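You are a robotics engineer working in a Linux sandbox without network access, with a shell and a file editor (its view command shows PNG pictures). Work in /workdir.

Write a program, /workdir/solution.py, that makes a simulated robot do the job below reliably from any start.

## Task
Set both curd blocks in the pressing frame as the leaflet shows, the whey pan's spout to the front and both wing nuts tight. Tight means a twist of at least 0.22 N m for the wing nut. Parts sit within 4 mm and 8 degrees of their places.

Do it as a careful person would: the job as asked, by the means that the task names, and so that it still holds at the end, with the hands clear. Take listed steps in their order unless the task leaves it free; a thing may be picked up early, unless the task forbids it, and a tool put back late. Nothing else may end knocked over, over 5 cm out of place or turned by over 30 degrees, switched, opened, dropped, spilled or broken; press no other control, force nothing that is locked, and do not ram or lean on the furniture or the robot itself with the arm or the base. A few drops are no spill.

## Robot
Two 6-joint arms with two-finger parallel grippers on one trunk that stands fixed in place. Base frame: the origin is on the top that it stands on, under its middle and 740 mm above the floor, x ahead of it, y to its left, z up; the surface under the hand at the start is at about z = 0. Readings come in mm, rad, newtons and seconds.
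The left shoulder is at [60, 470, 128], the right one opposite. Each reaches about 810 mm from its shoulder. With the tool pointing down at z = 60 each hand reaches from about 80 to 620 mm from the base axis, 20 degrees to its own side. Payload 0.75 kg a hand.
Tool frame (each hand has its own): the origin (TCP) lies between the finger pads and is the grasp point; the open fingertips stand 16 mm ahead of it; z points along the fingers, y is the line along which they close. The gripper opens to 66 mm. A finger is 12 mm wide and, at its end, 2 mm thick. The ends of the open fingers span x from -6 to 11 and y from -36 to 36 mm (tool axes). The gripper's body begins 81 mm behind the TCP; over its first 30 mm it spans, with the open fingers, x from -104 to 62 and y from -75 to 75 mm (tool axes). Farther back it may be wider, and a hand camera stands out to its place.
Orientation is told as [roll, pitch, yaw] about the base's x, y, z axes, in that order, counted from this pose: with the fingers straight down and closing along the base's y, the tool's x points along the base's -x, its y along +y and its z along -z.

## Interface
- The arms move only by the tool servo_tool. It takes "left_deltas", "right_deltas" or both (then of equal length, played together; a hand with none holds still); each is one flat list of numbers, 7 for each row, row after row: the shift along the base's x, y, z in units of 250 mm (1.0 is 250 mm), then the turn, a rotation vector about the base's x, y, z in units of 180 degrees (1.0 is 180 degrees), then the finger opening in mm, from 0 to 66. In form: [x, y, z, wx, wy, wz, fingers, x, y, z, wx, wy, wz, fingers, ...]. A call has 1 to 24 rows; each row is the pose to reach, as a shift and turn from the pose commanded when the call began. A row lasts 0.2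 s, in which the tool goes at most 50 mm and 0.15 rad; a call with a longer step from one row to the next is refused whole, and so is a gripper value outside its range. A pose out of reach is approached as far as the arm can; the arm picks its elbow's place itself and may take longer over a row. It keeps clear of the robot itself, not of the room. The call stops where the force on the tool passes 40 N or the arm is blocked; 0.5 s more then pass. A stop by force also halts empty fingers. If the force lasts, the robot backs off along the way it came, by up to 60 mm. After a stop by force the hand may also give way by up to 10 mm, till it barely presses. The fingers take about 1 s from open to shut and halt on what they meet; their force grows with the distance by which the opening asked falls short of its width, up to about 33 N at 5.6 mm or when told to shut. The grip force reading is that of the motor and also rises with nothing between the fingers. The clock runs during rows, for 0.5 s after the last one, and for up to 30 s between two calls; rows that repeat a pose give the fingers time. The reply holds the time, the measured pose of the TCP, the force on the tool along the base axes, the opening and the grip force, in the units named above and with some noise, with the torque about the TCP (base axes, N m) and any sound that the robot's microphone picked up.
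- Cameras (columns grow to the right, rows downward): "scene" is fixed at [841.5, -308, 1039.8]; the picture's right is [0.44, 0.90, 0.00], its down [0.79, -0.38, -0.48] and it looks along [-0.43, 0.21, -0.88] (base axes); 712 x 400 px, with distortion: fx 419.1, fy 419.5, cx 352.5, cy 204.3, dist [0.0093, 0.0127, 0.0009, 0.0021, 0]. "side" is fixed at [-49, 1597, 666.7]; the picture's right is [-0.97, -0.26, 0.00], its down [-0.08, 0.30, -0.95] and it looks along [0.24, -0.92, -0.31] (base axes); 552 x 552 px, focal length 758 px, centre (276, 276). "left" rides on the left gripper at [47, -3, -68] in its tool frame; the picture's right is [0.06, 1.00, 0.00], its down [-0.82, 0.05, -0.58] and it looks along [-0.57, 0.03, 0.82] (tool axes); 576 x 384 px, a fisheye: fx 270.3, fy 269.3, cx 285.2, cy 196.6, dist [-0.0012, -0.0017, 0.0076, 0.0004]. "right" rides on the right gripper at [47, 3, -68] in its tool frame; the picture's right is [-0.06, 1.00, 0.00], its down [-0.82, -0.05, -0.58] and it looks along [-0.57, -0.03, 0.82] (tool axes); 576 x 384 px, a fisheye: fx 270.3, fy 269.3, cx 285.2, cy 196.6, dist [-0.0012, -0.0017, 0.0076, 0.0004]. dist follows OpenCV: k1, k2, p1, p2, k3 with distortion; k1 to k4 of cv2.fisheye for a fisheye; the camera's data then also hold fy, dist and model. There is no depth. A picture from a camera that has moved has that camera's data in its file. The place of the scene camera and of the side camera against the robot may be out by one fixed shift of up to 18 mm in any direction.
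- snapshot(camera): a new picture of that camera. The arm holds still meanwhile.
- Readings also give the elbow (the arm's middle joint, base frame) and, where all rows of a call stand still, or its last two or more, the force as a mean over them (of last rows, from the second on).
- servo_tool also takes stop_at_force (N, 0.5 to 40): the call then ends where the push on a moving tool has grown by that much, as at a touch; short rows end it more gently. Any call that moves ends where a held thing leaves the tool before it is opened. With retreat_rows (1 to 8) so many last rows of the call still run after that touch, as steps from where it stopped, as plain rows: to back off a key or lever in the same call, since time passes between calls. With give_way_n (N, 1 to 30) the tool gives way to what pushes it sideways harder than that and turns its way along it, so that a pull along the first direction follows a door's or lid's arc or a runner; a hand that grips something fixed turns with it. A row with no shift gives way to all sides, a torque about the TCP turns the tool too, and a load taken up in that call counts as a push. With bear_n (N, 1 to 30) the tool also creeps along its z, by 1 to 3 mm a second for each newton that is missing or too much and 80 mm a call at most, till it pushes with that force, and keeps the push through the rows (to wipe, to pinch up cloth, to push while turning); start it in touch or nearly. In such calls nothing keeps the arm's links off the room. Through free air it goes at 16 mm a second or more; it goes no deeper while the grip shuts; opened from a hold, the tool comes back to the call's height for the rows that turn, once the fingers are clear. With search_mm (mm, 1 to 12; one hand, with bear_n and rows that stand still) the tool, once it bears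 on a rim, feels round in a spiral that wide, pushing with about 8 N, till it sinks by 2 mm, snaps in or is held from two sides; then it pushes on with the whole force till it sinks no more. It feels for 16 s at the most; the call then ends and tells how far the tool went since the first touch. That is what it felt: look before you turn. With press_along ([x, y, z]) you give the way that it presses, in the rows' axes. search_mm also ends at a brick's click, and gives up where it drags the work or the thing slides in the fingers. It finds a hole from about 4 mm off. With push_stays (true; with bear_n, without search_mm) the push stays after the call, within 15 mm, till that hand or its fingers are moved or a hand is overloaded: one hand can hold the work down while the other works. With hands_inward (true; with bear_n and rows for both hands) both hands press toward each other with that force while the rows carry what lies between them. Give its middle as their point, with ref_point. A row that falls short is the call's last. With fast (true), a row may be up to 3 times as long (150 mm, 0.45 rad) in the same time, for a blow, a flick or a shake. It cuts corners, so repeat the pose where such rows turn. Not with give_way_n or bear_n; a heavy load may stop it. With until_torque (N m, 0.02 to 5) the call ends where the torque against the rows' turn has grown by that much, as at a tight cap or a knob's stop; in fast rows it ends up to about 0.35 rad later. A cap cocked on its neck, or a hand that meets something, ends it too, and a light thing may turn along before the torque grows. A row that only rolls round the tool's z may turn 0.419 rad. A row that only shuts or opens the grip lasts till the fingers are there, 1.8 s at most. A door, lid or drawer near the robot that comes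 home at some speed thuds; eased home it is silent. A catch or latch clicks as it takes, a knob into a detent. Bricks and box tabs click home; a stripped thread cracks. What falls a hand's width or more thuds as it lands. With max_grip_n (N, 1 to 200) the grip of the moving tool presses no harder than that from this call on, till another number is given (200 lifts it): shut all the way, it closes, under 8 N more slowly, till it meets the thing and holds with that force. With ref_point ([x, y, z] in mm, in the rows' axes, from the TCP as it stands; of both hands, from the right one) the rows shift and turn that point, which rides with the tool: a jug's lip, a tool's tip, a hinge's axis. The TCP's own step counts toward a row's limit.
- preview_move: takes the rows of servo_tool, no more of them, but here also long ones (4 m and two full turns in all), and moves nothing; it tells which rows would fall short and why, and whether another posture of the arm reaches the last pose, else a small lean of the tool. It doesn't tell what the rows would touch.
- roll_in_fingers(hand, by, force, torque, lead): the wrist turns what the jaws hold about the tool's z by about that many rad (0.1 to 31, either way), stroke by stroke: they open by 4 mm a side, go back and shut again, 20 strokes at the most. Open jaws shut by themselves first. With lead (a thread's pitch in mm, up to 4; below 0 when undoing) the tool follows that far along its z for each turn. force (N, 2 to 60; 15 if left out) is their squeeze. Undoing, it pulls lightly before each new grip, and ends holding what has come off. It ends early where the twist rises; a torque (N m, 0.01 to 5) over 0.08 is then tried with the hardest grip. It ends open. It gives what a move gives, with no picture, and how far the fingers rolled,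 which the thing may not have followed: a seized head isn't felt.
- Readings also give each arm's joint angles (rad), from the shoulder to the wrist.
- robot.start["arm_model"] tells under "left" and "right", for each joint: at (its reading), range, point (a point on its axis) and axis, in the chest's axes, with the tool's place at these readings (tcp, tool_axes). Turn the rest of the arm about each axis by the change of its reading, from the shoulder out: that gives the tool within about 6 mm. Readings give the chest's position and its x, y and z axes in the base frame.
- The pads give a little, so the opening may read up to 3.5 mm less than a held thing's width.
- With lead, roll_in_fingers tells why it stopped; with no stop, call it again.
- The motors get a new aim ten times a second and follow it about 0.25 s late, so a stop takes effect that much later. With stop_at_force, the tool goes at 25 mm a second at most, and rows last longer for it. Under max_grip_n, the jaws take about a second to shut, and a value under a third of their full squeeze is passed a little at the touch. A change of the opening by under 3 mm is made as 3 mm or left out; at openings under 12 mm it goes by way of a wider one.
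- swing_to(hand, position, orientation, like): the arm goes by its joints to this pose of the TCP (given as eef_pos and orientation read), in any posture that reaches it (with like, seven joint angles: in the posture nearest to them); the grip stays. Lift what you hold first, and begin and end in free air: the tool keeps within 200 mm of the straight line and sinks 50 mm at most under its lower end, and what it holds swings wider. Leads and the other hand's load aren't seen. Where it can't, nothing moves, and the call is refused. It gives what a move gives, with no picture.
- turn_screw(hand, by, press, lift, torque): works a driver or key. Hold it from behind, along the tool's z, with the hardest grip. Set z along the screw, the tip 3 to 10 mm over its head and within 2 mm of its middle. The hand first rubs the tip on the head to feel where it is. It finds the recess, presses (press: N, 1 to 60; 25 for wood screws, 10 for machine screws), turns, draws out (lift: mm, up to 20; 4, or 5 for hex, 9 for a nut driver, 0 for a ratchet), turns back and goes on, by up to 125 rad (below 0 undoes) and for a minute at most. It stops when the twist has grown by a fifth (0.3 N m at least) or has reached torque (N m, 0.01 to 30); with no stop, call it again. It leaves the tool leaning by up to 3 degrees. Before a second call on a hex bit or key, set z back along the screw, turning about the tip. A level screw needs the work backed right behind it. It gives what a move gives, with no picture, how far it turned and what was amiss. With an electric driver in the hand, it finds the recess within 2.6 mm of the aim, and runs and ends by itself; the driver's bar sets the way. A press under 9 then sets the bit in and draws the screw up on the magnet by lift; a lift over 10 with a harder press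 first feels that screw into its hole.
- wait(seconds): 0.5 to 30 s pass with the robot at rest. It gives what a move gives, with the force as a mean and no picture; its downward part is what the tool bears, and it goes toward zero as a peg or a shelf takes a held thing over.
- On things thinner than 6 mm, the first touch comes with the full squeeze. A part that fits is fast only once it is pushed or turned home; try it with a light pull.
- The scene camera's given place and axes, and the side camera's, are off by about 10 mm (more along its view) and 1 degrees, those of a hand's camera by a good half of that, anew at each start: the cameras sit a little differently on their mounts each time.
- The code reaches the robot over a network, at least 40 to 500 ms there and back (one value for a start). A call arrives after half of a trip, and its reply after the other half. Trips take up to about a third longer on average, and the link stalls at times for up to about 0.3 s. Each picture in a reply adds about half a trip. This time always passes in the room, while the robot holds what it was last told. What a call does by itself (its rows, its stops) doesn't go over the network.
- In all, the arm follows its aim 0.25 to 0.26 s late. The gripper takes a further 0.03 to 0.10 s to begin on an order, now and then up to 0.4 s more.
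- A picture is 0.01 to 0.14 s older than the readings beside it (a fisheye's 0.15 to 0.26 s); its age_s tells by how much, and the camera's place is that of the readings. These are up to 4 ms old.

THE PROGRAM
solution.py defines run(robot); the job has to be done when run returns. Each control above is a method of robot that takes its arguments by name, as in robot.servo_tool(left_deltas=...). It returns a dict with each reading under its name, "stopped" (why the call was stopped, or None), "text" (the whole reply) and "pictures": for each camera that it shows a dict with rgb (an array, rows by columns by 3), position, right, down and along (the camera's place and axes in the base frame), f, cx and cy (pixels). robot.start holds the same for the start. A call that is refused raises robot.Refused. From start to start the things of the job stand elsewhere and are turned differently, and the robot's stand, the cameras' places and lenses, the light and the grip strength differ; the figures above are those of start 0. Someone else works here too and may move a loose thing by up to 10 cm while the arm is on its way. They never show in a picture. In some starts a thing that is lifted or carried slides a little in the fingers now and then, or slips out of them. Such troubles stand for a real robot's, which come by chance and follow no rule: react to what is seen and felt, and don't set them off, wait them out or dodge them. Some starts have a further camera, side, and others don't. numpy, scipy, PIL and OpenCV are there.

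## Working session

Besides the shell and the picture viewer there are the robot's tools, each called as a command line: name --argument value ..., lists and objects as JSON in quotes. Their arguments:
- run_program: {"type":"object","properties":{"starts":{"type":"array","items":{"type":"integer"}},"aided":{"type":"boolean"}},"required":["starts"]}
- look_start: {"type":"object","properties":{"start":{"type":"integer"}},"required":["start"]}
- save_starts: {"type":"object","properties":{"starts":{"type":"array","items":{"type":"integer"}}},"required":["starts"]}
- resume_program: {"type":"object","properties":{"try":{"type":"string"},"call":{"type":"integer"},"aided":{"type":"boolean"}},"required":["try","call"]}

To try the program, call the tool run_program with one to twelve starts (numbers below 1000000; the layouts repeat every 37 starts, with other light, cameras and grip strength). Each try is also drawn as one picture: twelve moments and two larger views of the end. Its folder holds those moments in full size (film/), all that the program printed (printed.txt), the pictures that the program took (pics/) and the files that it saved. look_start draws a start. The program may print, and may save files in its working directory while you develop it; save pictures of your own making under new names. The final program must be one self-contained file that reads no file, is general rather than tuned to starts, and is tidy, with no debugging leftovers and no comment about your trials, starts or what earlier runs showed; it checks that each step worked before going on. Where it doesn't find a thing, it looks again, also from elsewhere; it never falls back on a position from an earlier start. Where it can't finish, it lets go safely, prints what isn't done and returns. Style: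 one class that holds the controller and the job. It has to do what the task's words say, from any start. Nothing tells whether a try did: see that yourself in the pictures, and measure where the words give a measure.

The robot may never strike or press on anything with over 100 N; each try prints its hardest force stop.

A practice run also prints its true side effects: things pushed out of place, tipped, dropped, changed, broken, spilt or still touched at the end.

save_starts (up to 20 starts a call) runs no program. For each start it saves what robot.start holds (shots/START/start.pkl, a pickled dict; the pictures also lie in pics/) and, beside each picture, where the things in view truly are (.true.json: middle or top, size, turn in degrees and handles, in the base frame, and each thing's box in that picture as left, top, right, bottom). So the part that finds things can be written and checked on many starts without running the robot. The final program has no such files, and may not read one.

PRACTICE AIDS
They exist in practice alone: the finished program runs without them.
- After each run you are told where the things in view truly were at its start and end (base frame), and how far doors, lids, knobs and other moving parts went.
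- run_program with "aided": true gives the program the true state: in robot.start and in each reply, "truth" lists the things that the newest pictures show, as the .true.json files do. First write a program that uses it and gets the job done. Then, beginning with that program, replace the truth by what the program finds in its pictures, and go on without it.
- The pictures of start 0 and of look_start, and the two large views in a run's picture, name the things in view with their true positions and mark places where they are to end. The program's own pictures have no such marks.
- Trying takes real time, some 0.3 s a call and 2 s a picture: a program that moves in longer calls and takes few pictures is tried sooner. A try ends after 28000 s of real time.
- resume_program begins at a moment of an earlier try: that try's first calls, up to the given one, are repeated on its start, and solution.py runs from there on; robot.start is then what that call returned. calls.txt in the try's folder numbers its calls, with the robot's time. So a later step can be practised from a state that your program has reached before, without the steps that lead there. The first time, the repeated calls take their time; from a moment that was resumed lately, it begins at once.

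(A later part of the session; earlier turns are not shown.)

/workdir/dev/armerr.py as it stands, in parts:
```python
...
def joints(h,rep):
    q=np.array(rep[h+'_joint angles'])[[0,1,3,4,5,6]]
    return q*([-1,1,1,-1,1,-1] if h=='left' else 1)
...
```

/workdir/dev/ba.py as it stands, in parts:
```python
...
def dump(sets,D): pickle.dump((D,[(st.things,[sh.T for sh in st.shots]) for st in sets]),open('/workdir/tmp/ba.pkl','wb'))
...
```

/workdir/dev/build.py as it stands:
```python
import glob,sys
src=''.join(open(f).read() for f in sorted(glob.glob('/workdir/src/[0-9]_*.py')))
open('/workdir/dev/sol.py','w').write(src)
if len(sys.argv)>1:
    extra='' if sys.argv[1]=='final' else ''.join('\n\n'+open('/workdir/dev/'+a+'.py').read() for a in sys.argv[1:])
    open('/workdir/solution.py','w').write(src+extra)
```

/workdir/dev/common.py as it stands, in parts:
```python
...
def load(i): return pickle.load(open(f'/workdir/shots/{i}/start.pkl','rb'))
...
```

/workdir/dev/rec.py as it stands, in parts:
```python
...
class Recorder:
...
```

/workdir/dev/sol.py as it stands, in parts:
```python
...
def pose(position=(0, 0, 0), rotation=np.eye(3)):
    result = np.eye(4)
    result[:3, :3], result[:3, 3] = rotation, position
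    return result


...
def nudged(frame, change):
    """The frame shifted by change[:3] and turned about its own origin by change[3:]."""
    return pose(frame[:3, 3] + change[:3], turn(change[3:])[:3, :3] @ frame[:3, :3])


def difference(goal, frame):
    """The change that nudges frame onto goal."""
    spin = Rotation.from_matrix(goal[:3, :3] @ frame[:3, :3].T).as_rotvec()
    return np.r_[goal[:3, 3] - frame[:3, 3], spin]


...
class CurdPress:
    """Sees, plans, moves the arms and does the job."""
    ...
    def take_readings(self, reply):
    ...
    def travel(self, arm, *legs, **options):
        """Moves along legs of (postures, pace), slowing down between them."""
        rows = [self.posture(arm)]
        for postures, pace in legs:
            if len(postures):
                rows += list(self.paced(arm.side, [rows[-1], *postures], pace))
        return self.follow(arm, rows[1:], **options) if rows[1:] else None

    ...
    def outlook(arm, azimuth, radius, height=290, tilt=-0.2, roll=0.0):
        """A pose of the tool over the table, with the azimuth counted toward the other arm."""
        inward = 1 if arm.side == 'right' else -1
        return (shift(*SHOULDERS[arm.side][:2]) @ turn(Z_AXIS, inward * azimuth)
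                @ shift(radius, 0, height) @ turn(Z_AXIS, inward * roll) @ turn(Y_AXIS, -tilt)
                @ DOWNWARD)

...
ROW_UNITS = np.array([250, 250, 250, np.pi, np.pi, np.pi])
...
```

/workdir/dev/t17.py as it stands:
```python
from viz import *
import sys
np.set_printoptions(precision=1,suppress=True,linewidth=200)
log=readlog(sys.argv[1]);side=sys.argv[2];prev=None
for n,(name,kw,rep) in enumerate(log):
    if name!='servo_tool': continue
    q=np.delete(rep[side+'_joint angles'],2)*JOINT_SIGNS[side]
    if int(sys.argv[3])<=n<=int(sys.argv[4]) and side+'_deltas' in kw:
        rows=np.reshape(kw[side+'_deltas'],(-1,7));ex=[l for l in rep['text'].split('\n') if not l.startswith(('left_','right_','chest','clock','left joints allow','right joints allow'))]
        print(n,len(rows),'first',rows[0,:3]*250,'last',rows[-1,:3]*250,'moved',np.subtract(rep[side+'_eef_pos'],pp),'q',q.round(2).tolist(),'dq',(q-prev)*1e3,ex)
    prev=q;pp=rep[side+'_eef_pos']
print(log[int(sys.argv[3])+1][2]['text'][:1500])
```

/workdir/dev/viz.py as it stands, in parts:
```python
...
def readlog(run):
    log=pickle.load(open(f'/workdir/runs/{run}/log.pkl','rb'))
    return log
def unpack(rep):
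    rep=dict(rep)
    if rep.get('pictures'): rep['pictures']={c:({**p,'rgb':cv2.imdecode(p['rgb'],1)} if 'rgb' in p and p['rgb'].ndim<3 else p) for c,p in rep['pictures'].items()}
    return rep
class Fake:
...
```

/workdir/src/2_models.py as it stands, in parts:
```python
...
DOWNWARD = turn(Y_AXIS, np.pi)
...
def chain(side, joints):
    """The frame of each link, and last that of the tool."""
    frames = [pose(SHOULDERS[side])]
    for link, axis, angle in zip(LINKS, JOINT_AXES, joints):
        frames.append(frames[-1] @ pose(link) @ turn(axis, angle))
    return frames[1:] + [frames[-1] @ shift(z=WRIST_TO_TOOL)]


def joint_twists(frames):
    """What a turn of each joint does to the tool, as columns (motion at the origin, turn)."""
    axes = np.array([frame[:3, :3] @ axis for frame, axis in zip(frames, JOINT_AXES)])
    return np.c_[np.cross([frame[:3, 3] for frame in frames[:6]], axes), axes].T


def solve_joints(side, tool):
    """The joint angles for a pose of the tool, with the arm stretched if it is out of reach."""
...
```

```bash
cd /workdir/dev; export OPENBLAS_NUM_THREADS=1; cat fric.py | head -50; cat > t18.py <<'E'
from viz import *
import sys
np.set_printoptions(precision=0,suppress=True,linewidth=200)
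def reading(rep,side): return pose(rep[side+'_eef_pos'],Rotation.from_euler('xyz',rep[side+'_orientation']).as_matrix())@DOWNWARD
def track(log,side):
    q=solve_joints(side,reading(log[0][2],side));cmd=reading(log[0][2],side);out=[]
    for n,(name,kw,rep) in enumerate(log):
        if name!='servo_tool' or side+'_deltas' not in kw: continue
        rows=np.reshape(kw[side+'_deltas'],(-1,7));A=np.array([solve_joints(side,cmd)]+[solve_joints(side,nudged(cmd,r[:6]*ROW_UNITS)) for r in rows]);cmd=nudged(cmd,rows[-1,:6]*ROW_UNITS)
        q1=solve_joints(side,reading(rep,side));out.append((n,A,q,q1,rep));q=q1
    return out
if __name__=='__main__':
    log=readlog(sys.argv[1]);side=sys.argv[2]
    for n,A,q0,q1,rep in track(log,side):
        if int(sys.argv[3])<=n<=int(sys.argv[4]): print('%3d'%n,len(A)-1,'q %.2f %.2f %.2f'%tuple(q1[[1,2,4]]),'lead',' '.join('%4.0f'%x for x in(A[-1]-q1)*1e3),' daim',' '.join('%4.0f'%x for x in(A[-1]-A[0])*1e3),' dq',' '.join('%4.0f'%x for x in(q1-q0)*1e3),'Fz %.0f'%rep[side+'_wrist_force'][2],rep['stopped'] or '')
E
python t18.py 013_start0 left 0 100
```

```text
from armerr import *
from base import ik
def jac(h,q):
    Ts=chain(h,q);p=Ts[-1][:3,3];J=np.zeros((6,6))
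    for j in range(6):
        a=Ts[j][:3,[2,1,1,2,1,2][j]];J[:3,j]=np.cross(a,p-Ts[j][:3,3]);J[3:,j]=a
    return J
if __name__=='__main__':
 for i in (0,4):
  log=pickle.load(open(f'/workdir/runs/007_start{i}/data.pkl','rb'))['log']
  for h in('right','left'):
    L=[l for l in log if l['h']==h];Q=np.array([joints(h,l['rep']) for l in L]);G=np.array([grav(h,q) for q in Q])
    TAU=np.array([jac(h,q).T@np.r_[np.array(l['rep'][h+'_wrist_force'])/1000,l['rep'][h+'_torque']] for q,l in zip(Q,L)])
    dq=np.diff(Q,axis=0,prepend=Q[:1]);RS=ori2R(load(i)[h+'_orientation'])
    def E_(x): return np.array([ik(h,l['cmd'][0]+x[:3],l['cmd'][1]@RS.T@rot(x[3:6])@RS) for l in L])-Q
    def fit(x,pr=False):
        E=E_(x);out=[]
        for j in range(6):
            A=np.c_[TAU[:,j],G[:,j]+1e-9];c=np.linalg.lstsq(A,E[:,j],rcond=None)[0];r=E[:,j]-A@c;out.append(r)
            m=np.abs(dq[:,j])>.003;A2=np.c_[np.sign(dq[m,j]),G[m,j]+1e-12];c2=np.linalg.lstsq(A2,E[m,j],rcond=1e-6)[0]
            if pr: print('  ',j,'per tau,G',c*1000,'sd %.1f'%(r.std()*1000),'| sign,G',c2*1000,'sd %.1f'%((E[m,j]-A2@c2).std()*1000),'tau*sign %.2f sd %.2f'%((TAU[m,j]*A2[:,0]).mean(),(TAU[m,j]*A2[:,0]).std()))
        return np.concatenate(out)*1000
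    x=least_squares(fit,np.zeros(6),x_scale=[1,1,1,.003,.003,.003],diff_step=None,loss='soft_l1').x;print(i,h,x,load(i)[h+'_orientation']);fit(x,True)
  1 17 q -0.50 1.84 1.81 lead  -31  -11   23   19  -22  -27  daim 1033 -906 1045   24 -160 1037  dq 1064 -895 1022    4 -139 1064 Fz 4 
 15 11 q 0.06 1.30 1.98 lead  -19    6    7   17  -12  -10  daim -440  583 -551   -6  182   16  dq -451  567 -534   -4  172   -0 Fz -4 
 18 11 q -0.05 1.44 1.95 lead  -13  -23   23   18  -19  -16  daim  606 -139  150   38  -31  -25  dq  599 -110  133   38  -24  -20 Fz 3 
 20 12 q -0.47 1.83 1.99 lead  -27  -12   27   18  -16  -18  daim -702 -417  394    1   35   12  dq -687 -429  390    0   32   15 Fz 2 
 22 13 q -0.12 1.52 1.94 lead  -15   14    2   19  -17   -7  daim -785  379 -331  -11  -50   18  dq -797  353 -305  -12  -49    7 Fz -4 
 24 10 q 0.17 1.16 2.00 lead   -1    7    6   19  -16    1  daim  415  288 -360   10   66   11  dq  401  295 -363   10   65    4 Fz -4 
 26 13 q -0.49 1.83 1.79 lead  -28  -13   24   23  -20  -28  daim  889 -684  691   -5 -216  -21  dq  916 -664  672   -9 -212    8 Fz 4 
 27 21 q -0.01 2.01 1.02 lead  -15   10   17   13  -48  -14  daim -592  501  177 -295 -797 1233  dq -606  478  184 -285 -770 1219 Fz 3 
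 29 10 q 0.10 2.10 0.83 lead  -14   12   17    8  -53  -13  daim   -4  116   87  -46 -198   81  dq   -4  114   88  -42 -193   79 Fz 2 
 31 8 q 0.17 2.14 0.74 lead  -14   20   14   10  -57  -17  daim    6   72   31  -38  -92   52  dq    6   64   34  -40  -88   57 Fz 8 
 32 4 q 0.16 2.14 0.73 lead  -20    6   17   20  -54  -31  daim   -8  -19   10    8  -10  -15  dq   -2   -5    8   -1  -13   -1 Fz 9 
 33 4 q 0.16 2.14 0.72 lead  -19    8   18   13  -47  -20  daim   -6   -1    2    9    5  -14  dq   -7   -2    1   16   -2  -25 Fz 6 
 34 4 q 0.16 2.14 0.73 lead  -15   26   18    9  -44  -17  daim    6   19   -0   -8    5   13  dq    1    1   -0   -4    2   10 Fz 10 
 35 4 q 0.16 2.15 0.73 lead  -17   32   18    9  -40  -16  daim   -1    6    1   -3    4    2  dq    1   -0    1   -3   -0    2 Fz 12 
 36 2 q 0.16 2.15 0.73 lead  -17   33   17   11  -43  -13  daim    0    0    0    0    0    0  dq   -0   -1    1   -2    4   -3 Fz 16 
 37 9 q 0.11 2.13 0.83 lead  -17  -17   -2   20  -45  -29  daim    1  -96  -38   42   96  -55  dq    1  -46  -19   33   97  -39 Fz -5 
 39 24 q 0.38 1.02 1.36 lead  -17   -5    2   24  -36  -24  daim -195  284 -1103  148  542 -480  dq -195  271 -1106  144  533 -485 Fz -5 
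 40 6 q 0.70 0.49 1.39 lead  -10  -35   67   22  -62  -15  daim -117  289 -463   36    3 -186  dq -123  320 -528   38   29 -195 Fz -6 
 42 19 q 0.99 0.59 1.37 lead  -11  -41    9   22  -31  -15  daim    4  281   40    1   13   51  dq    5  287   98    2  -18   51 Fz -1 
 44 7 q 0.95 0.65 1.33 lead  -12  -54   16   26  -36  -12  daim   -2  -53   70    8  -45    2  dq   -1  -41   64    4  -40   -1 Fz -2 
 46 4 q 0.94 0.67 1.32 lead  -11  -52   12   29  -35  -14  daim   -2  -12    7    4   -9    4  dq   -2  -13   11    1  -10    6 Fz -1 
 48 4 q 0.94 0.67 1.31 lead  -11  -13  -12   27  -18  -15  daim   -1   39  -15    4    6   -1  dq   -1   -1    9    7  -11   -0 Fz -1 
 50 7 q 0.94 0.68 1.30 lead  -10   -1    6   20  -33  -12  daim   -0   15   26   -5  -29    7  dq   -1    4    9    2  -14    4 Fz 2 
 51 4 q 0.93 0.72 1.27 lead  -13  -35   -1   26  -24  -19  daim   -2  -41   26   -1  -17   -5  dq    1   -7   33   -7  -27    2 Fz 1 
 53 4 q 0.90 0.77 1.22 lead  -13  -31   -2   32  -20  -21  daim  -11  -22   49   37  -45  -14  dq  -11  -27   51   31  -48  -12 Fz 1 
 54 2 q 0.90 0.76 1.23 lead  -11  -31    4   25  -28  -18  daim    0    0    0    0    0    0  dq   -2   -0   -6    7    7   -3 Fz -2 
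 55 10 q 0.90 0.64 1.35 lead   -9  -32    7   23  -28  -19  daim   -0   -4 -119    3  122  -11  dq   -2   -2 -123    5  122  -10 Fz -4 
 57 24 q 0.70 0.83 1.90 lead   -7  -31   -1   18    2   -7  daim  299 -204  184   42  576 -658  dq  296 -205  191   47  546 -670 Fz 1 
 58 5 q 0.68 0.87 2.00 lead   -8  -31    5   18   -6   -6  daim   54  -15   51    6   91 -116  dq   55  -15   45    7   99 -117 Fz -0 
 60 12 q 0.71 1.13 1.72 lead   -6   22  -18   14    1   -6  daim    1   76  229    3 -267   18  dq    0   24  251    7 -273   18 Fz 2 
 62 4 q 0.72 1.11 1.72 lead   -7   15  -16   12   -4   -6  daim    1    8  -12   -8   -3    3  dq    2   15  -13   -6    2    3 Fz 0 
 63 8 q 0.75 1.15 1.65 lead  -12   20  -13   12   -4  -12  daim   -5   35   42   -3  -71   -2  dq   -0   30   39   -3  -71    4 Fz 3 
 64 2 q 0.75 1.15 1.65 lead  -12   20  -15   13   -1  -12  daim    0    0    0    0    0    0  dq    0   -0    1   -2   -3    0 Fz 11 
 65 9 q 0.72 1.12 1.72 lead  -11  -26  -23   13    5  -12  daim   -0  -72  -42   -0   76   -3  dq   -1  -26  -34    0   70   -3 Fz -3 
 67 24 q 0.52 0.82 1.83 lead  -14   -1    6   23  -24   -2  daim -132 -175 -268  103   78  504  dq -130 -201 -298   92  107  494 Fz -3 
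 68 23 q 0.67 0.43 1.51 lead   -1  -78  159    5 -114  -39  daim -439   66 -243  342 -406 1725  dq -452  143 -396  361 -316 1762 Fz 2 
 70 22 q 0.90 0.73 1.38 lead    3  -22   70   10  -71  -18  daim   15  293  211   -5  -92 -179  dq   10  237  300  -11 -135 -200 Fz 4 
 72 7 q 0.87 0.80 1.34 lead    1  -23   49    5  -50  -16  daim   -5  -37   57    6  -12  -16  dq   -3  -36   77   11  -34  -19 Fz 8 
 74 4 q 0.95 0.66 1.47 lead    4  -12   49    4  -62  -15  daim   19   92 -141  -56  113   56  dq   16   81 -141  -55  125   55 Fz 2 
 76 7 q 0.95 0.64 1.48 lead    4  -39   55    1  -65  -15  daim   16  -24  -16  -45    9   28  dq   16    3  -22  -42   12   28 Fz -1 
 78 7 q 0.94 0.66 1.46 lead    5  -69   65    4  -70  -17  daim    7  -38   33  -14  -26  -10  dq    7   -7   22  -17  -22   -9 Fz -1 
 80 7 q 0.92 0.67 1.45 lead   -1  -75   68   10  -72  -22  daim   -4  -32   14    6   -7   -5  dq    1  -26   12   -1   -5    0 Fz -2 
 82 4 q 0.90 0.68 1.45 lead   -3  -68   61    7  -68  -23  daim   -4   -7    2    4   -2   -5  dq   -2  -14    9    8   -5   -4 Fz 1 
 84 4 q 0.90 0.69 1.44 lead   -4  -18   29    6  -53  -11  daim   -2   49  -20   -8   12    6  dq   -1   -1   12   -7   -4   -6 Fz -1 
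 86 4 q 0.92 0.66 1.46 lead   -4  -19   40    9  -59  -14  daim   -1   16  -27    1   12    7  dq   -1   16  -38   -1   17   10 Fz -1 
 88 7 q 0.92 0.68 1.44 lead    3  -41   65    8  -73  -18  daim    6  -19   46    2  -41  -13  dq   -0    3   21    3  -27   -8 Fz 4 
 89 4 q 0.90 0.74 1.40 lead   -2  -37   51    6  -61  -15  daim   -5  -20   52    2  -26  -12  dq   -1  -23   66    3  -38  -15 Fz 1 
 91 7 q 0.92 0.72 1.39 lead    2    7   44    3  -62  -15  daim    6   64  -26   -6   -3   10  dq    1   20  -20   -2   -2   10 Fz 10 
 92 4 q 0.90 0.75 1.37 lead   -2  -20   53    4  -54  -20  daim   -5  -43   39    5  -16  -13  dq   -1  -15   30    4  -24   -9 Fz 9 
 93 4 q 0.90 0.76 1.37 lead   -3  -15   47   -2  -46  -11  daim   -3   -0    4   -5   10   -3  dq   -2   -5   10    1    1  -12 Fz 10 
 94 4 q 0.92 0.73 1.40 lead   -4   14   62   -6  -66   -6  daim   -1   46  -19   -4   13   10  dq   -1   17  -34    0   33    5 Fz 17 
 95 2 q 0.92 0.73 1.41 lead   -4   14   62  -10  -74   -8  daim    0    0    0    0    0    0  dq    0   -0   -0    4    8    3 Fz 19 
 96 10 q 0.92 0.66 1.50 lead   -3  -17   44    5  -58  -11  daim    0  -29  -85   -6  107   30  dq   -1    2  -67  -20   90   32 Fz 0 
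 98 24 q 0.31 1.04 1.72 lead  -10  -55   60   18  -54  -23  daim  462 -652  389 -112  225 -794  dq  469 -614  372 -125  221 -781 Fz 3 
 99 24 q -0.51 1.86 1.78 lead  -33  -17   30   25  -24  -27  daim  653 -772  792 -168   86 -1218  dq  676 -810  822 -175   56 -1214 Fz 4 
```

```bash
cd /workdir/dev; export OPENBLAS_NUM_THREADS=1; cat > t19.py <<'E'
from t18 import *
from scipy.optimize import least_squares
np.set_printoptions(precision=2,suppress=True,linewidth=200)
def tau(side,q,rep):
    F=np.array(rep.get(side+'_mean force',rep[side+'_wrist_force']));T=np.array(rep[side+'_torque']);ch=chain(side,q);J=joint_twists(ch);p=ch[6][:3,3]
    return J.T@np.r_[F,T*1000+np.cross(p,F)]/1000
if __name__=='__main__':
  log=readlog(sys.argv[1]);side=sys.argv[2];D=track(log,side);prev=None;X=[];Y=[]
  for n,A,q0,q1,rep in D:
    t=tau(side,q1,rep);l=A[-1]-q1
    if int(sys.argv[3])<=n<=int(sys.argv[4]): print('%3d'%n,'q %.2f %.2f'%tuple(q1[[1,2]]),'lead',' '.join('%4.0f'%x for x in l*1e3),' tau',' '.join('%5.2f'%x for x in t),' dq',' '.join('%4.0f'%x for x in(q1-q0)*1e3))
    if prev is not None and np.abs(q1-q0).max()<.06: X.append(t-prev[0]);Y.append(l-prev[1])
    prev=t,l
  X,Y=np.array(X),np.array(Y)*1e3
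  for j in range(6):
    k=X[:,j]@Y[:,j]/(X[:,j]@X[:,j]);print(j,len(X),'mrad/Nm %.1f'%k,'sd %.1f -> %.1f'%(Y[:,j].std(),(Y[:,j]-k*X[:,j]).std()))
E
python t19.py 013_start0 left 69 96;python t19.py 013_start0 right 126 190
```

```text
 70 q 0.90 0.73 lead    3  -22   70   10  -71  -18  tau -0.66 -3.25 -2.21  0.23 -0.69 -0.07  dq   10  237  300  -11 -135 -200
 72 q 0.87 0.80 lead    1  -23   49    5  -50  -16  tau -1.24 -6.14 -5.59  0.78 -2.74 -0.08  dq   -3  -36   77   11  -34  -19
 74 q 0.95 0.66 lead    4  -12   49    4  -62  -15  tau  0.29 -1.73  0.37  0.02  1.43 -0.06  dq   16   81 -141  -55  125   55
 76 q 0.95 0.64 lead    4  -39   55    1  -65  -15  tau  0.34  1.61  2.11 -0.20  1.57 -0.01  dq   16    3  -22  -42   12   28
 78 q 0.94 0.66 lead    5  -69   65    4  -70  -17  tau -1.36 -0.91 -2.61 -0.15 -2.60  0.02  dq    7   -7   22  -17  -22   -9
 80 q 0.92 0.67 lead   -1  -75   68   10  -72  -22  tau -0.59  0.30 -1.05 -0.13 -1.52  0.01  dq    1  -26   12   -1   -5    0
 82 q 0.90 0.68 lead   -3  -68   61    7  -68  -23  tau -0.89 -0.46 -2.39 -0.07 -2.53 -0.02  dq   -2  -14    9    8   -5   -4
 84 q 0.90 0.69 lead   -4  -18   29    6  -53  -11  tau  0.48  1.07  1.64  0.01  1.24  0.05  dq   -1   -1   12   -7   -4   -6
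 86 q 0.92 0.66 lead   -4  -19   40    9  -59  -14  tau  0.94  1.58  2.71 -0.08  2.30 -0.04  dq   -1   16  -38   -1   17   10
 88 q 0.92 0.68 lead    3  -41   65    8  -73  -18  tau -0.96 -3.07 -3.02  0.02 -1.79 -0.08  dq   -0    3   21    3  -27   -8
 89 q 0.90 0.74 lead   -2  -37   51    6  -61  -15  tau -0.71 -2.32 -3.00  0.23 -2.05  0.04  dq   -1  -23   66    3  -38  -15
 91 q 0.92 0.72 lead    2    7   44    3  -62  -15  tau -0.19 -5.45 -0.75  0.33  2.24 -0.10  dq    1   20  -20   -2   -2   10
 92 q 0.90 0.75 lead   -2  -20   53    4  -54  -20  tau -0.95 -6.92 -6.06  0.53 -2.84 -0.05  dq   -1  -15   30    4  -24   -9
 93 q 0.90 0.76 lead   -3  -15   47   -2  -46  -11  tau -0.30 -6.55 -5.94  0.76 -2.98 -0.10  dq   -2   -5   10    1    1  -12
 94 q 0.92 0.73 lead   -4   14   62   -6  -66   -6  tau  0.87 -8.55 -3.16  0.88  1.31 -0.08  dq   -1   17  -34    0   33    5
 95 q 0.92 0.73 lead   -4   14   62  -10  -74   -8  tau  1.12 -9.87 -3.84  1.20  1.37 -0.06  dq    0   -0   -0    4    8    3
 96 q 0.92 0.66 lead   -3  -17   44    5  -58  -11  tau  0.14 -0.40  0.05  0.02  0.35  0.00  dq   -1    2  -67  -20   90   32
0 25 mrad/Nm -1.1 sd 2.8 -> 2.7
1 25 mrad/Nm -0.1 sd 21.6 -> 21.6
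2 25 mrad/Nm -2.0 sd 11.5 -> 10.4
3 25 mrad/Nm -15.5 sd 4.5 -> 3.7
4 25 mrad/Nm -0.4 sd 8.8 -> 8.7
5 25 mrad/Nm 15.7 sd 5.6 -> 5.5
127 q 0.62 1.10 lead    3   27  -29   -7   17    6  tau  0.07 -0.96 -0.73  0.05 -0.04  0.05  dq   -4   -1   91   16  -87   -5
129 q 0.66 1.16 lead    8   23  -24  -13   10    5  tau  0.22 -1.34 -0.86  0.08  0.05 -0.00  dq    2   40   52    0  -74   -4
130 q 0.66 1.15 lead    8    9  -28  -15    2    5  tau -0.30  0.45  1.25 -0.03  0.91  0.01  dq    1    1   -1   -4   -3   -2
131 q 0.66 1.15 lead    8  -13  -25  -15    4    7  tau -0.09  0.23 -0.92  0.01 -0.82 -0.01  dq   -0   -1   -0   -3   -9    1
132 q 0.66 1.16 lead    7  -10  -29  -13   13    6  tau -0.12 -0.41 -1.50 -0.03 -0.93  0.01  dq    1   -3    3   -2   -9    2
133 q 0.64 1.11 lead    5  -20  -37   -8   19    8  tau  0.03  1.83  0.88 -0.01 -0.29  0.01  dq    2  -16  -50   -6   79    3
135 q 0.49 0.51 lead   10  -37    8  -15   -7   -2  tau -0.15  0.84 -0.07 -0.08 -0.72  0.03  dq  276 -147 -600  -13  365 -216
137 q 0.60 1.08 lead    8   15  -11  -14   -1    2  tau -0.02 -0.72 -0.42 -0.05  0.09 -0.00  dq    9  108  577  -11 -311  -11
139 q 0.62 1.11 lead    3   21  -24  -13   10    7  tau -0.01 -0.73 -0.41 -0.08  0.13  0.01  dq   -0   19   26   -1  -35    1
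141 q 0.62 1.11 lead    3    9  -29  -16    4    9  tau  0.15  0.91  1.74  0.13  1.16  0.02  dq   -0    0   -1   -0   -2   -0
143 q 0.62 1.10 lead    8  -11  -23  -16    3    9  tau -0.15  1.21  1.09  0.03  0.31  0.01  dq    1   -0  -11   -3   -0    3
145 q 0.63 1.09 lead    4   18  -27  -13   13    9  tau  0.07  0.91  2.14 -0.00  1.35 -0.01  dq   -4    8   -9    6    8   -6
147 q 0.63 1.09 lead    8   17  -27  -13   17    4  tau -0.18  0.27  0.92 -0.01  0.60  0.00  dq    2    2   -3   -3    5   12
149 q 0.63 1.09 lead    8  -20  -17  -13    9    5  tau  0.05  0.34 -1.04 -0.06 -1.24  0.01  dq    1   -1    2    5    9   -5
151 q 0.62 1.10 lead    7  -19  -26  -14   11   10  tau -0.03  0.01 -1.88 -0.02 -1.62  0.00  dq    0   -4   12   -4  -10    1
153 q 0.62 1.11 lead    9  -24  -15  -14    3   11  tau -0.05 -0.08 -2.10 -0.04 -1.72 -0.04  dq    1   -5    5   -4  -10    2
155 q 0.62 1.14 lead    8   18  -25  -16   12    7  tau -0.28 -2.65 -2.05 -0.06 -0.29 -0.01  dq    2   -1   36   -1  -46    0
157 q 0.62 1.14 lead    3   24  -29  -17   13    8  tau  0.18  0.12  1.82  0.14  1.44 -0.01  dq   -0    1   -2    0    2   -1
158 q 0.62 1.14 lead    4   19  -26  -16   10    8  tau  0.07  0.55  2.03  0.04  1.37 -0.04  dq   -1    5   -3   -1    4    1
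159 q 0.61 1.04 lead    4  -23  -26  -12    9   10  tau  0.02  1.40  0.52 -0.04 -0.40 -0.01  dq   -0  -18  -93   -1  117    2
161 q 0.02 1.94 lead    9  -12    2  -23  -17   24  tau -0.26  0.09 -1.55 -0.14 -0.93 -0.01  dq -527 -590  900   52 -709 -317
162 q -0.01 2.00 lead    7   -9   -5  -27  -12   27  tau  0.21  0.11 -1.58  0.11 -0.91  0.03  dq  -17  -23   53    5  -41  -13
164 q 0.03 2.06 lead   10   25   -4  -27  -17   28  tau  0.26 -0.94 -0.93  0.05 -0.12 -0.03  dq   -5   34   61    9 -106  -12
166 q 0.05 2.06 lead   14   23   -5  -29  -13   33  tau -0.20 -0.65 -0.44 -0.07  0.05 -0.01  dq    1   19    3   -1  -10   -7
167 q 0.10 2.11 lead   14   26  -10  -34  -12   45  tau  0.32 -0.63 -0.46  0.06  0.03 -0.01  dq    2   50   46   13  -95  -19
168 q 0.10 2.11 lead    8   24  -18  -34  -13   39  tau  0.12 -0.02  1.18  0.09  0.80  0.02  dq    0    9    1   -6   -4   18
169 q 0.10 2.10 lead    9   -0  -15  -36  -15   40  tau  0.06  0.97  0.98  0.05  0.23  0.02  dq   -3   -0   -7    2    6   -8
170 q 0.10 2.10 lead   10    1  -14  -38  -14   42  tau  0.03  0.49  0.44  0.03  0.15  0.02  dq   -1   -1   -1    1   -1   -2
171 q 0.10 2.10 lead   10    1  -13  -34  -15   39  tau -0.12  0.65  0.20  0.02 -0.03  0.04  dq    1   -0   -1   -3    1    2
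172 q 0.01 2.01 lead   15   -9   -5  -36  -10   38  tau -0.25  0.77  0.04 -0.01 -0.35  0.06  dq    0  -96  -91   -7  192   17
174 q 0.04 2.06 lead   10   22   -2  -28  -17   28  tau  0.06 -0.99 -0.96  0.08 -0.12  0.03  dq   -2   32   50   -6  -92    1
176 q 0.10 2.10 lead   17   25   -3  -38  -17   47  tau  0.07 -0.75 -0.61 -0.02  0.02 -0.03  dq   -1   59   43   21  -99  -33
177 q 0.10 2.11 lead   19   27   -9  -46  -11   61  tau  0.05 -1.00 -0.92  0.01 -0.14 -0.00  dq    0    4    8    0  -12   -0
178 q 0.10 2.11 lead   16   24  -11  -40   -9   51  tau -0.17 -0.93 -0.62 -0.01 -0.24  0.03  dq    3    2    1   -7   -1   10
179 q 0.10 2.11 lead   17   23  -10  -49  -10   59  tau  0.12 -0.43  0.07  0.00  0.17  0.00  dq   -1    1   -1    9    0   -8
180 q 0.00 2.00 lead   16   -8   -9  -36  -11   39  tau -0.05  1.05  0.72  0.01 -0.05  0.00  dq    2 -102 -104  -28  209   41
182 q 0.04 2.06 lead   11   23   -3  -28  -13   37  tau  0.11 -0.83 -0.78 -0.05 -0.05 -0.06  dq   -0   36   53    0 -104  -11
184 q 0.09 2.11 lead   13   29  -10  -35  -13   41  tau  0.13 -0.84 -0.89  0.04 -0.15 -0.01  dq   -3   54   50   20  -96  -18
185 q 0.10 2.11 lead   19   27  -17  -40  -18   44  tau -0.22 -0.02  1.06  0.00  0.75  0.06  dq   -0   12    0    0   -1    1
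186 q 0.10 2.10 lead   18    2  -17  -43  -17   48  tau -0.26  0.84  0.73 -0.08  0.32 -0.00  dq    2    0   -5   -2   -2   -4
187 q 0.10 2.10 lead   18    0  -17  -47  -10   59  tau -0.09  0.93  0.94 -0.04  0.27  0.01  dq   -1   -1   -2    2   -3   -6
188 q 0.10 2.10 lead   14    1  -14  -35  -12   40  tau -0.11  0.19  0.03 -0.04 -0.10 -0.01  dq    4   -1   -2  -12    2   19
189 q 0.10 2.10 lead   14    2  -13  -37  -13   49  tau  0.12  0.60  0.16 -0.02 -0.03 -0.03  dq    0   -1   -1    1    1   -9
190 q 0.01 2.01 lead   10  -10   -7  -28  -11   35  tau  0.15  1.19  0.77 -0.05 -0.08 -0.07  dq   -5  -94  -89   -5  199   25
0 53 mrad/Nm -3.3 sd 2.7 -> 2.6
1 53 mrad/Nm -8.8 sd 13.4 -> 11.4
2 53 mrad/Nm -1.9 sd 4.9 -> 4.6
3 53 mrad/Nm -9.1 sd 4.3 -> 4.3
4 53 mrad/Nm 0.6 sd 4.7 -> 4.6
5 53 mrad/Nm -33.8 sd 6.4 -> 6.3
```

```bash
cd /workdir/dev; export OPENBLAS_NUM_THREADS=1; python t17.py 013_start0 left 36 72 | head -22 | cut -c1-330; cat > t20.py <<'E'
from viz import *
import sys
notes,points=pickle.load(open(f'/workdir/runs/{sys.argv[1]}/notes.pkl','rb'));c=CurdPress(Fake(unpack(readlog(sys.argv[1])[0][2])))
for n in list(notes)[::9]:
    s=notes[n]['state'];print(n,*[(s[a.offset]*1e3).round() for a in c.arms],*[(s[a.slack]*1e3).round() for a in c.arms])
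E
python t20.py 013_start0
```

```text
36 2 first [0. 0. 0.] last [0. 0. 0.] moved [-1.1  0.1  0.2] q [-0.63, 0.16, 2.15, -0.34, 0.73, 1.35] dq [-2.  0.  0. -5.  6. -2.] []
37 9 first [ 5.  -2.9 10.5] last [ 4.7 -1.9 40.6] moved [-6.2  5.  18.5] q [-0.62, 0.11, 2.13, -0.3, 0.83, 1.31] dq [  2. -47. -21.  37.  99. -42.] []
39 24 first [-0.4  0.2 -0.1] last [  81.2 -174.6  208.2] moved [  87.4 -174.8  210.8] q [-0.82, 0.38, 1.02, -0.16, 1.36, 0.83] dq [ -195.   272. -1105.   143.   531.  -481.] []
40 6 first [  4.7 -33.4   4.2] last [   2.4 -100.8    7.8] moved [   3.6 -105.3    9.5] q [-0.94, 0.7, 0.5, -0.12, 1.38, 0.64] dq [-122.  316. -522.   37.   24. -196.] []
42 19 first [ 1.8  1.5 -0.2] last [   4.2   -0.8 -193.7] moved [   1.5    3.9 -214.9] q [-0.94, 0.99, 0.59, -0.12, 1.37, 0.69] dq [  3. 291.  91.   3. -12.  51.] []
44 7 first [ 0.4  0.3 -0.1] last [-0.6  1.6 10.9] moved [-0.7  1.7  5.1] q [-0.94, 0.95, 0.65, -0.11, 1.33, 0.69] dq [  0. -42.  64.   4. -42.   2.] []
46 4 first [-0.   0.  -0.1] last [ 0.2 -1.   5.2] moved [-0.6 -1.3  5. ] q [-0.94, 0.93, 0.67, -0.11, 1.32, 0.69] dq [ -2. -15.  16.   0. -12.   5.] []
48 4 first [ -0.7   0.9 -19.7] last [ -0.1   0.4 -19.4] moved [ 0.6  0.  -2.2] q [-0.94, 0.93, 0.68, -0.11, 1.31, 0.69] dq [ -1.   0.   9.   7. -11.   0.] []
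50 7 first [-0.7  0.7 -6.6] last [ -1.1   0.  -17.1] moved [ 0.2 -0.7 -4.6] q [-0.94, 0.94, 0.68, -0.1, 1.3, 0.7] dq [ -2.   5.   3.   1. -12.   3.] []
51 4 first [ 1.3 -1.8 21.3] last [-0.6 -1.5 17.7] moved [-1.1  0.6 -5.4] q [-0.94, 0.93, 0.71, -0.11, 1.27, 0.7] dq [  0.  -7.  32.  -7. -24.   0.] []
53 4 first [-0.4  0.6 -2.5] last [-0.1  0.5 -1.5] moved [-0.5 -0.6  0.7] q [-0.96, 0.91, 0.77, -0.08, 1.22, 0.69] dq [-11. -26.  52.  30. -49.  -8.] []
54 2 first [0. 0. 0.] last [0. 0. 0.] moved [0.  0.2 1.8] q [-0.96, 0.9, 0.76, -0.08, 1.23, 0.68] dq [-1. -2. -5.  7.  7. -6.] []
55 10 first [ 1.1 -1.5  3.2] last [ 0.1  0.2 38. ] moved [ 0.1 -1.5 37.8] q [-0.96, 0.9, 0.64, -0.07, 1.35, 0.67] dq [  -2.   -2. -124.    5.  122.  -10.] []
57 24 first [  0.3   0.  -11.3] last [ 28.9 222.3  54.1] moved [ 31.5 216.5  58.1] q [-0.66, 0.7, 0.83, -0.02, 1.9, 0.0] dq [ 297. -206.  194.   47.  544. -669.] []
58 5 first [-2.3 18.7 -0.1] last [-5.3 37.1  0.5] moved [-5.3 37.9  3.1] q [-0.61, 0.68, 0.88, -0.02, 2.0, -0.11] dq [  55.  -14.   45.    7.  100. -116.] []
60 12 first [ 0.2  0.2 -0. ] last [  -1.3    2.4 -105.7] moved [ -4.3   4.3 -87.1] q [-0.61, 0.71, 1.12, -0.01, 1.72, -0.1] dq [   0.   25.  248.    7. -271.   17.] []
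62 4 first [ 0.2 -0.1 -0.1] last [ 2.  -2.5 -1.4] moved [ 1.5 -1.5 -3.8] q [-0.61, 0.72, 1.11, -0.01, 1.72, -0.09] dq [  0.  14. -10.  -3.   0.   5.] []
63 8 first [-1.9  0.8 -4.4] last [ -3.1  -1.6 -30.2] moved [ -0.7  -0.6 -27.2] q [-0.61, 0.75, 1.15, -0.02, 1.65, -0.09] dq [  0.  29.  38.  -7. -71.   2.] []
64 2 first [0. 0. 0.] last [0. 0. 0.] moved [ 0.1 -0.3 -0.5] q [-0.61, 0.75, 1.15, -0.02, 1.65, -0.09] dq [ 0.  0.  2.  0. -4.  0.] []
65 9 first [ 3.9 -2.8 17.7] last [ 2.8 -2.  47.8] moved [-1.2  0.4 24.4] q [-0.61, 0.73, 1.12, -0.02, 1.72, -0.09] dq [  0. -24. -37.   0.  74.  -2.] []
67 24 first [ 0. -0.  0.] last [  0.5 -55.5 157.3] moved [  3.  -57.1 175.8] q [-0.74, 0.52, 0.82, 0.07, 1.83, 0.4] dq [-129. -202. -295.   92.  104.  494.] []
68 23 first [-0.5 -9.8  2.3] last [ -73.7 -198.5   84.6] moved [ -71.7 -201.3   83.7] q [-1.19, 0.66, 0.43, 0.44, 1.51, 2.16] dq [-452.  141. -393.  362. -317. 1761.] []
5 [0. 0. 0. 0. 0. 0.] [0. 0. 0. 0. 0. 0.] [0. 0. 0. 0. 0. 0.] [0. 0. 0. 0. 0. 0.]
25 [ 21.   1.  -3. -33.   7. -13.] [ -24.    3.   -5.   56.   31. -105.] [-1.  0.  0.  1.  1. -0.] [ 0. -0. -0. -0.  0. -0.]
52 [ 17.  -0.  -1. -34.   8. -21.] [ -26.    2.   -4.   55.   32. -107.] [-2. -2. -0.  2.  6. -6.] [ 0. -0. -0. -0.  0. -0.]
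77 [ 14.   0.   1. -33.   4. -24.] [ -27.    2.   -6.   54.   33. -109.] [-2.  3.  0.  2. -6. -1.] [ 0. -0. -0.  0.  0. -0.]
103 [ 14.   0.   1. -33.   4. -25.] [ -28.    3.   -7.   55.   34. -109.] [-0.  0.  0.  0. -0.  0.] [-0.  0.  0. -1.  0.  1.]
134 [ 13.   1.   1. -33.   4. -24.] [ -28.    1.   -3.   58.   36. -110.] [-0.  0. -0.  0. -0.  0.] [ 0.  1. -0. -1. -2. -1.]
152 [ 13.   0.   1. -33.   4. -23.] [ -28.   -0.   -1.   58.   35. -111.] [-0.  0. -0.  0. -0.  0.] [-1. -1.  1.  4.  1. -5.]
183 [ 14.   0.   1. -34.   5. -22.] [ -28.    1.   -4.   57.   36. -111.] [-0.  0. -0.  0. -0.  0.] [-1. -1. -1. -2.  2.  0.]
```

```bash
cd /workdir/dev; cat > ex6.py <<'E'
def run(robot):
    r=Recorder(robot);c=CurdPress(r);arm=c.arms[1];out=[]
    c.travel(c.arms[0],([solve_joints('left',c.outlook(c.arms[0],0,200,tilt=0))],36))
    for rad,tilt in((500,.15),):
        q=solve_joints('right',c.outlook(arm,0.75,rad,height=200,tilt=tilt));c.travel(arm,([q],30),hold=2)
        aim=solve_joints('right',arm.reading)+arm.lead
        for j,st in((4,3),(2,3),(0,2),(3,3),(1,6)):
            for d in [1]*7+[-1]*10+[1]*7:
                new=aim.copy();new[j]+=d*st*1e-3
                row=np.r_[difference(chain('right',new)[6],chain('right',aim)[6])/ROW_UNITS,66].tolist();aim=new
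                rep=r.servo_tool(right_deltas=row*3);c.take_readings(rep);out.append((j,aim.copy(),arm.joints.copy(),solve_joints('right',arm.reading),arm.reading.copy()))
    pickle.dump(out,open('out.pkl','wb'))
E
export OPENBLAS_NUM_THREADS=1; python build.py rec ex6
```

```text
(no output)
```

run_program --starts '[0,3]'

```text
start 0: the program ran to its end; ended at 150 s after 122 calls; force stops 0; side effects: none; picture: runs/014_start0/film.png
truly, at the start (base frame, mm): whey pan middle [269.0, 236.0, 9.0], turned -96.0 degrees; mould guide middle [424.0, 214.0, 15.0], turned 63.0 degrees; baby mould middle [462.0, -181.0, 33.0], turned 122.0 degrees; curd block middle [348.0, -289.0, 23.0], turned -72.0 degrees; mould follower middle [678.0, -317.0, 18.0], turned -125.0 degrees; press spring middle [270.0, -559.0, 20.0], turned 52.0 degrees; spring pad middle [258.0, -12.0, 9.0], turned 103.0 degrees; baby mould middle [503.0, -342.0, 33.0], turned -9.0 degrees; curd block middle [425.0, -328.0, 23.0], turned -92.0 degrees; mould follower middle [150.0, -351.0, 18.0], turned 15.0 degrees; press spring middle [439.0, -410.0, 20.0], turned 47.0 degrees; spring pad middle [281.0, 426.0, 9.0], turned -151.0 degrees; pressing bar middle [469.0, 384.0, 9.0], turned 2.0 degrees; wing nut middle [218.0, -244.0, 13.0], turned -81.0 degrees; wing nut middle [266.0, -344.0, 13.0], turned -109.0 degrees; leaflet middle [664.0, 49.0, 133.0], turned -95.0 degrees
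truly, at the end (base frame, mm): whey pan middle [269.0, 236.0, 9.0], turned -96.0 degrees; mould guide middle [424.0, 214.0, 15.0], turned 63.0 degrees; baby mould middle [462.0, -181.0, 33.0], turned 122.0 degrees; curd block middle [348.0, -289.0, 23.0], turned -72.0 degrees; mould follower middle [678.0, -317.0, 18.0], turned -125.0 degrees; press spring middle [270.0, -559.0, 20.0], turned 52.0 degrees; spring pad middle [258.0, -12.0, 9.0], turned 103.0 degrees; baby mould middle [503.0, -342.0, 33.0], turned -9.0 degrees; curd block middle [425.0, -328.0, 23.0], turned -92.0 degrees; mould follower middle [150.0, -351.0, 18.0], turned 15.0 degrees; press spring middle [439.0, -410.0, 20.0], turned 47.0 degrees; spring pad middle [281.0, 426.0, 9.0], turned -151.0 degrees; pressing bar middle [469.0, 384.0, 9.0], turned 2.0 degrees; wing nut middle [218.0, -244.0, 13.0], turned -81.0 degrees; wing nut middle [266.0, -344.0, 13.0], turned -109.0 degrees; leaflet middle [664.0, 49.0, 133.0], turned -95.0 degrees

start 3: the program ran to its end; ended at 198 s after 122 calls; force stops 0; side effects: none; picture: runs/014_start3/film.png
truly, at the start (base frame, mm): whey pan middle [296.0, 330.0, 9.0], turned -88.0 degrees; mould guide middle [420.0, 353.0, 15.0], turned -96.0 degrees; baby mould middle [577.0, -303.0, 33.0], turned -125.0 degrees; curd block middle [534.0, -45.0, 23.0], turned -97.0 degrees; mould follower middle [143.0, 17.0, 18.0], turned 113.0 degrees; press spring middle [292.0, -40.0, 20.0], turned -175.0 degrees; spring pad middle [67.0, 299.0, 9.0], turned -68.0 degrees; baby mould middle [343.0, -185.0, 33.0], turned 179.0 degrees; curd block middle [449.0, -275.0, 23.0], turned -110.0 degrees; mould follower middle [173.0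, -307.0, 18.0], turned 145.0 degrees; press spring middle [381.0, -384.0, 20.0], turned 165.0 degrees; spring pad middle [355.0, 585.0, 9.0], turned -72.0 degrees; pressing bar middle [527.0, 242.0, 9.0], turned -99.0 degrees; wing nut middle [204.0, -138.0, 13.0], turned -117.0 degrees; wing nut middle [269.0, -171.0, 13.0], turned -114.0 degrees
truly, at the end (base frame, mm): whey pan middle [296.0, 330.0, 9.0], turned -88.0 degrees; mould guide middle [420.0, 353.0, 15.0], turned -96.0 degrees; baby mould middle [577.0, -303.0, 33.0], turned -125.0 degrees; curd block middle [534.0, -45.0, 23.0], turned -97.0 degrees; mould follower middle [143.0, 17.0, 18.0], turned 113.0 degrees; press spring middle [292.0, -40.0, 20.0], turned -175.0 degrees; spring pad middle [67.0, 299.0, 9.0], turned -68.0 degrees; baby mould middle [343.0, -185.0, 33.0], turned 179.0 degrees; curd block middle [449.0, -275.0, 23.0], turned -110.0 degrees; mould follower middle [173.0, -307.0, 18.0], turned 145.0 degrees; press spring middle [381.0, -384.0, 20.0], turned 165.0 degrees; spring pad middle [355.0, 585.0, 9.0], turned -72.0 degrees; pressing bar middle [527.0, 242.0, 9.0], turned -99.0 degrees; wing nut middle [204.0, -138.0, 13.0], turned -117.0 degrees; wing nut middle [269.0, -171.0, 13.0], turned -114.0 degrees; leaflet middle [683.0, 33.0, 133.0], turned -89.0 degrees
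```

```bash
cd /workdir; cat > dev/t21.py <<'E'
import pickle,numpy as np,sys
for run in sys.argv[1:]:
    o=pickle.load(open(f'/workdir/runs/{run}/out.pkl','rb'));print(run,o[0][2])
    for j in(4,2,0,3,1):
        R=[x for x in o if x[0]==j];A=np.array([x[1] for x in R]);Q=np.array([x[2] for x in R])
        print('joint',j,'aim',' '.join('%3.0f'%v for v in(A[:,j]-A[0,j])*1e3))
        for k in range(6):
            d=(Q[:,k]-Q[0,k])*1e3
            if k==j or np.ptp(d)>3.5: print('     %s q%d '%('*' if k==j else ' ',k),' '.join('%3.0f'%v for v in d))
E
python dev/t21.py 014_start0 014_start3
```

```text
014_start0 [ 0.752  0.4    1.124 -0.002  1.478  0.002]
joint 4 aim   0   3   6   9  12  15  18  15  12   9   6   3   0  -3  -6  -9 -12  -9  -6  -3   0   3   6   9
       q1    0   1   1   3   5   5   5   5   5   5   7   7   7   7   7   7   7   7   7   8   8   8   8   8
       q2    0   0   0   0   0   2   5   5   5   5   5   3   3   5   5   5   5   5   5   2   0   2   5   3
     * q4    0  -1  -1   7   7   7   7   7   7   7   7   7  -5  -5  -5 -14 -14 -14 -14  -3  -3  -3   4   4
joint 2 aim   0   3   6   9  12  15  18  15  12   9   6   3   0  -3  -6  -9 -12  -9  -6  -3   0   3   6   9
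       q1    0   0   0   2   2   2   2   2   2   2   2   2   2   2   2   2   2   2   2   2   2   4   4   4
     * q2    0   2   2   7  21  21  23  25  25  20  18   9   7   2   0  -1  -3  -3  -3   2   2   6  11  16
       q4    0   7   7   3  -4  -4  -4  -4  -4   0   2   3   3   3   3   3   3   0   0  -2  -2  -2  -4  -4
joint 0 aim   0   2   4   6   8  10  12  10   8   6   4   2   0  -2  -4  -6  -8  -6  -4  -2   0   2   4   6
     * q0    0   3   5   7  10  10  12  12  12  12  10  10  10   7   2   0  -3  -3  -2   0   0   2   3   5
       q2    0   0   0   0  -2   2   2   2   4   4   2   0  -3  -7  -7  -7  -9  -9  -7  -5  -3  -3   0   2
       q4    0   0   0   0   4   0   0  -2  -2  -2   4   4   4   5   5   5   7   7   7   7   4   2   0   0
       q5    0   0   0   0   0  -2  -2  -2  -2  -5  -2  -2  -2  -2  -4  -4  -4  -4   0   1  -2  -2  -2  -2
joint 3 aim   0   3   6   9  12  15  18  15  12   9   6   3   0  -3  -6  -9 -12  -9  -6  -3   0   3   6   9
       q2    0   0   0   0   0   0  -2  -2  -2  -4  -4  -4  -4  -4  -6  -6  -6  -7  -7  -7  -7  -7  -7  -7
     * q3    0   7   7  14  14  14  19  19  21  16  16  16   5   5   5  -3  -3  -3  -3   4   4   4   9   9
       q4    0   0   0   0   0   0   2   2   2   6   6   6   6   6   6   6   7   7   7   7   7   7   7   7
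       q5    0  -6  -6  -6  -6  -6  -6  -6  -6  -6  -6  -6  -6  -6  -6  -6  -6  -6  -6  -6  -6  -6  -6  -6
joint 1 aim   0   6  12  18  24  30  36  30  24  18  12   6   0  -6 -12 -18 -24 -18 -12  -6   0   6  12  18
     * q1    0   0   5  10  22  22  29  29  29  29  29  28  28  24  21  15   3   1   1   1   1   1   7   8
       q2    0   0   0   1   0   0   0   0   3   0  -2  -2  -2   0   0   0   1   7   8   3   3   3   3   3
       q4    0   0   0  -3   2  -1  -1   0  -3   2   2   2   0  -1   0   0   0  -7  -5  -1  -1  -1  -1  -1
014_start3 [ 0.749  0.4    1.127 -0.002  1.477  0.002]
joint 4 aim   0   3   6   9  12  15  18  15  12   9   6   3   0  -3  -6  -9 -12  -9  -6  -3   0   3   6   9
       q1    0   0  -2  -2  -4  -4  -4  -6  -6  -6  -6  -7  -7  -7  -7  -9  -9  -9 -11 -11 -11 -11 -13 -13
       q2    0   0   0   0   0   2  -3  -3  -3  -5  -5  -5  -5  -3  -5   2   2   2   4   4   2   2   0   0
     * q4    0  -2   5   5   5   5  20  19  19  19  14  14   1   1   1 -13 -13 -13 -13  -7  -6   0   0   7
       q5    0   0   0   0   0   0   0   0   0   0   0   0   0   0   0  -7  -7  -9  -9  -9  -9  -9  -9  -9
joint 2 aim   0   3   6   9  12  15  18  15  12   9   6   3   0  -3  -6  -9 -12  -9  -6  -3   0   3   6   9
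       q1    0   0   0   0  -1  -1  -1  -1  -1  -1  -1  -1  -1  -3  -3  -3  -3  -3  -3  -3  -5  -5  -5  -5
     * q2    0   0   0   1   7   7  14  14  14  12  12  12  12   8   7   3  -7  -7  -7  -4   5   5   8  14
       q3    0   0   0   0   0   0   1   1   1  -2   1   1   1   3  -2  -2   1   1   1   1   1   1   1   1
       q4    0   0   0   4   4   6   4   4   6   6   2   2   2   2   2   2   4   4   4   2  -3   0   0  -3
joint 0 aim   0   2   4   6   8  10  12  10   8   6   4   2   0  -2  -4  -6  -8  -6  -4  -2   0   2   4   6
     * q0    0   2   3   5   9  10  12  12  12  10   7   5   3   2  -2  -2  -2  -2  -2  -2   0   0   3   5
       q5    0   4   5   4   4   4   4   4   4   4   0   4   4   4   2   2   5   5   5   5   7   4   4   4
joint 3 aim   0   3   6   9  12  15  18  15  12   9   6   3  -0  -3  -6  -9 -12  -9  -6  -3  -0   3   6   9
       q2    0  -2  -4  -4  -4  -4  -4  -4  -4  -4  -2  -2  -2  -2  -2  -2  -2  -2  -2  -2  -2  -2  -2  -2
     * q3    0   8   8   8   8  15  17  17  17  17  10  10  10   1   1  -6  -6  -6  -7   1   1   1  10  10
       q4    0   3   5   5   5   5   5   5   5   3   3   3   3   3   3   3   3   3   3   3   3   3   3   3
joint 1 aim   0   6  12  18  24  30  36  30  24  18  12   6   0  -6 -12 -18 -24 -18 -12  -6   0   6  12  18
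     * q1    0   1   1  10  15  17  22  24  24  24  24  24  22  22  19  12   8   7   7   7   7   7   5   8
       q2    0   0   0   0   2   5   9   7   7   9   7   7   5   5   5   5   3   3   3   3   3   3  12  10
       q4    0  -2  -2  -2  -2  -5  -7  -2  -2  -3  -2   0   0   0   0   0   0   0  -3  -3  -3  -3 -10  -7
```

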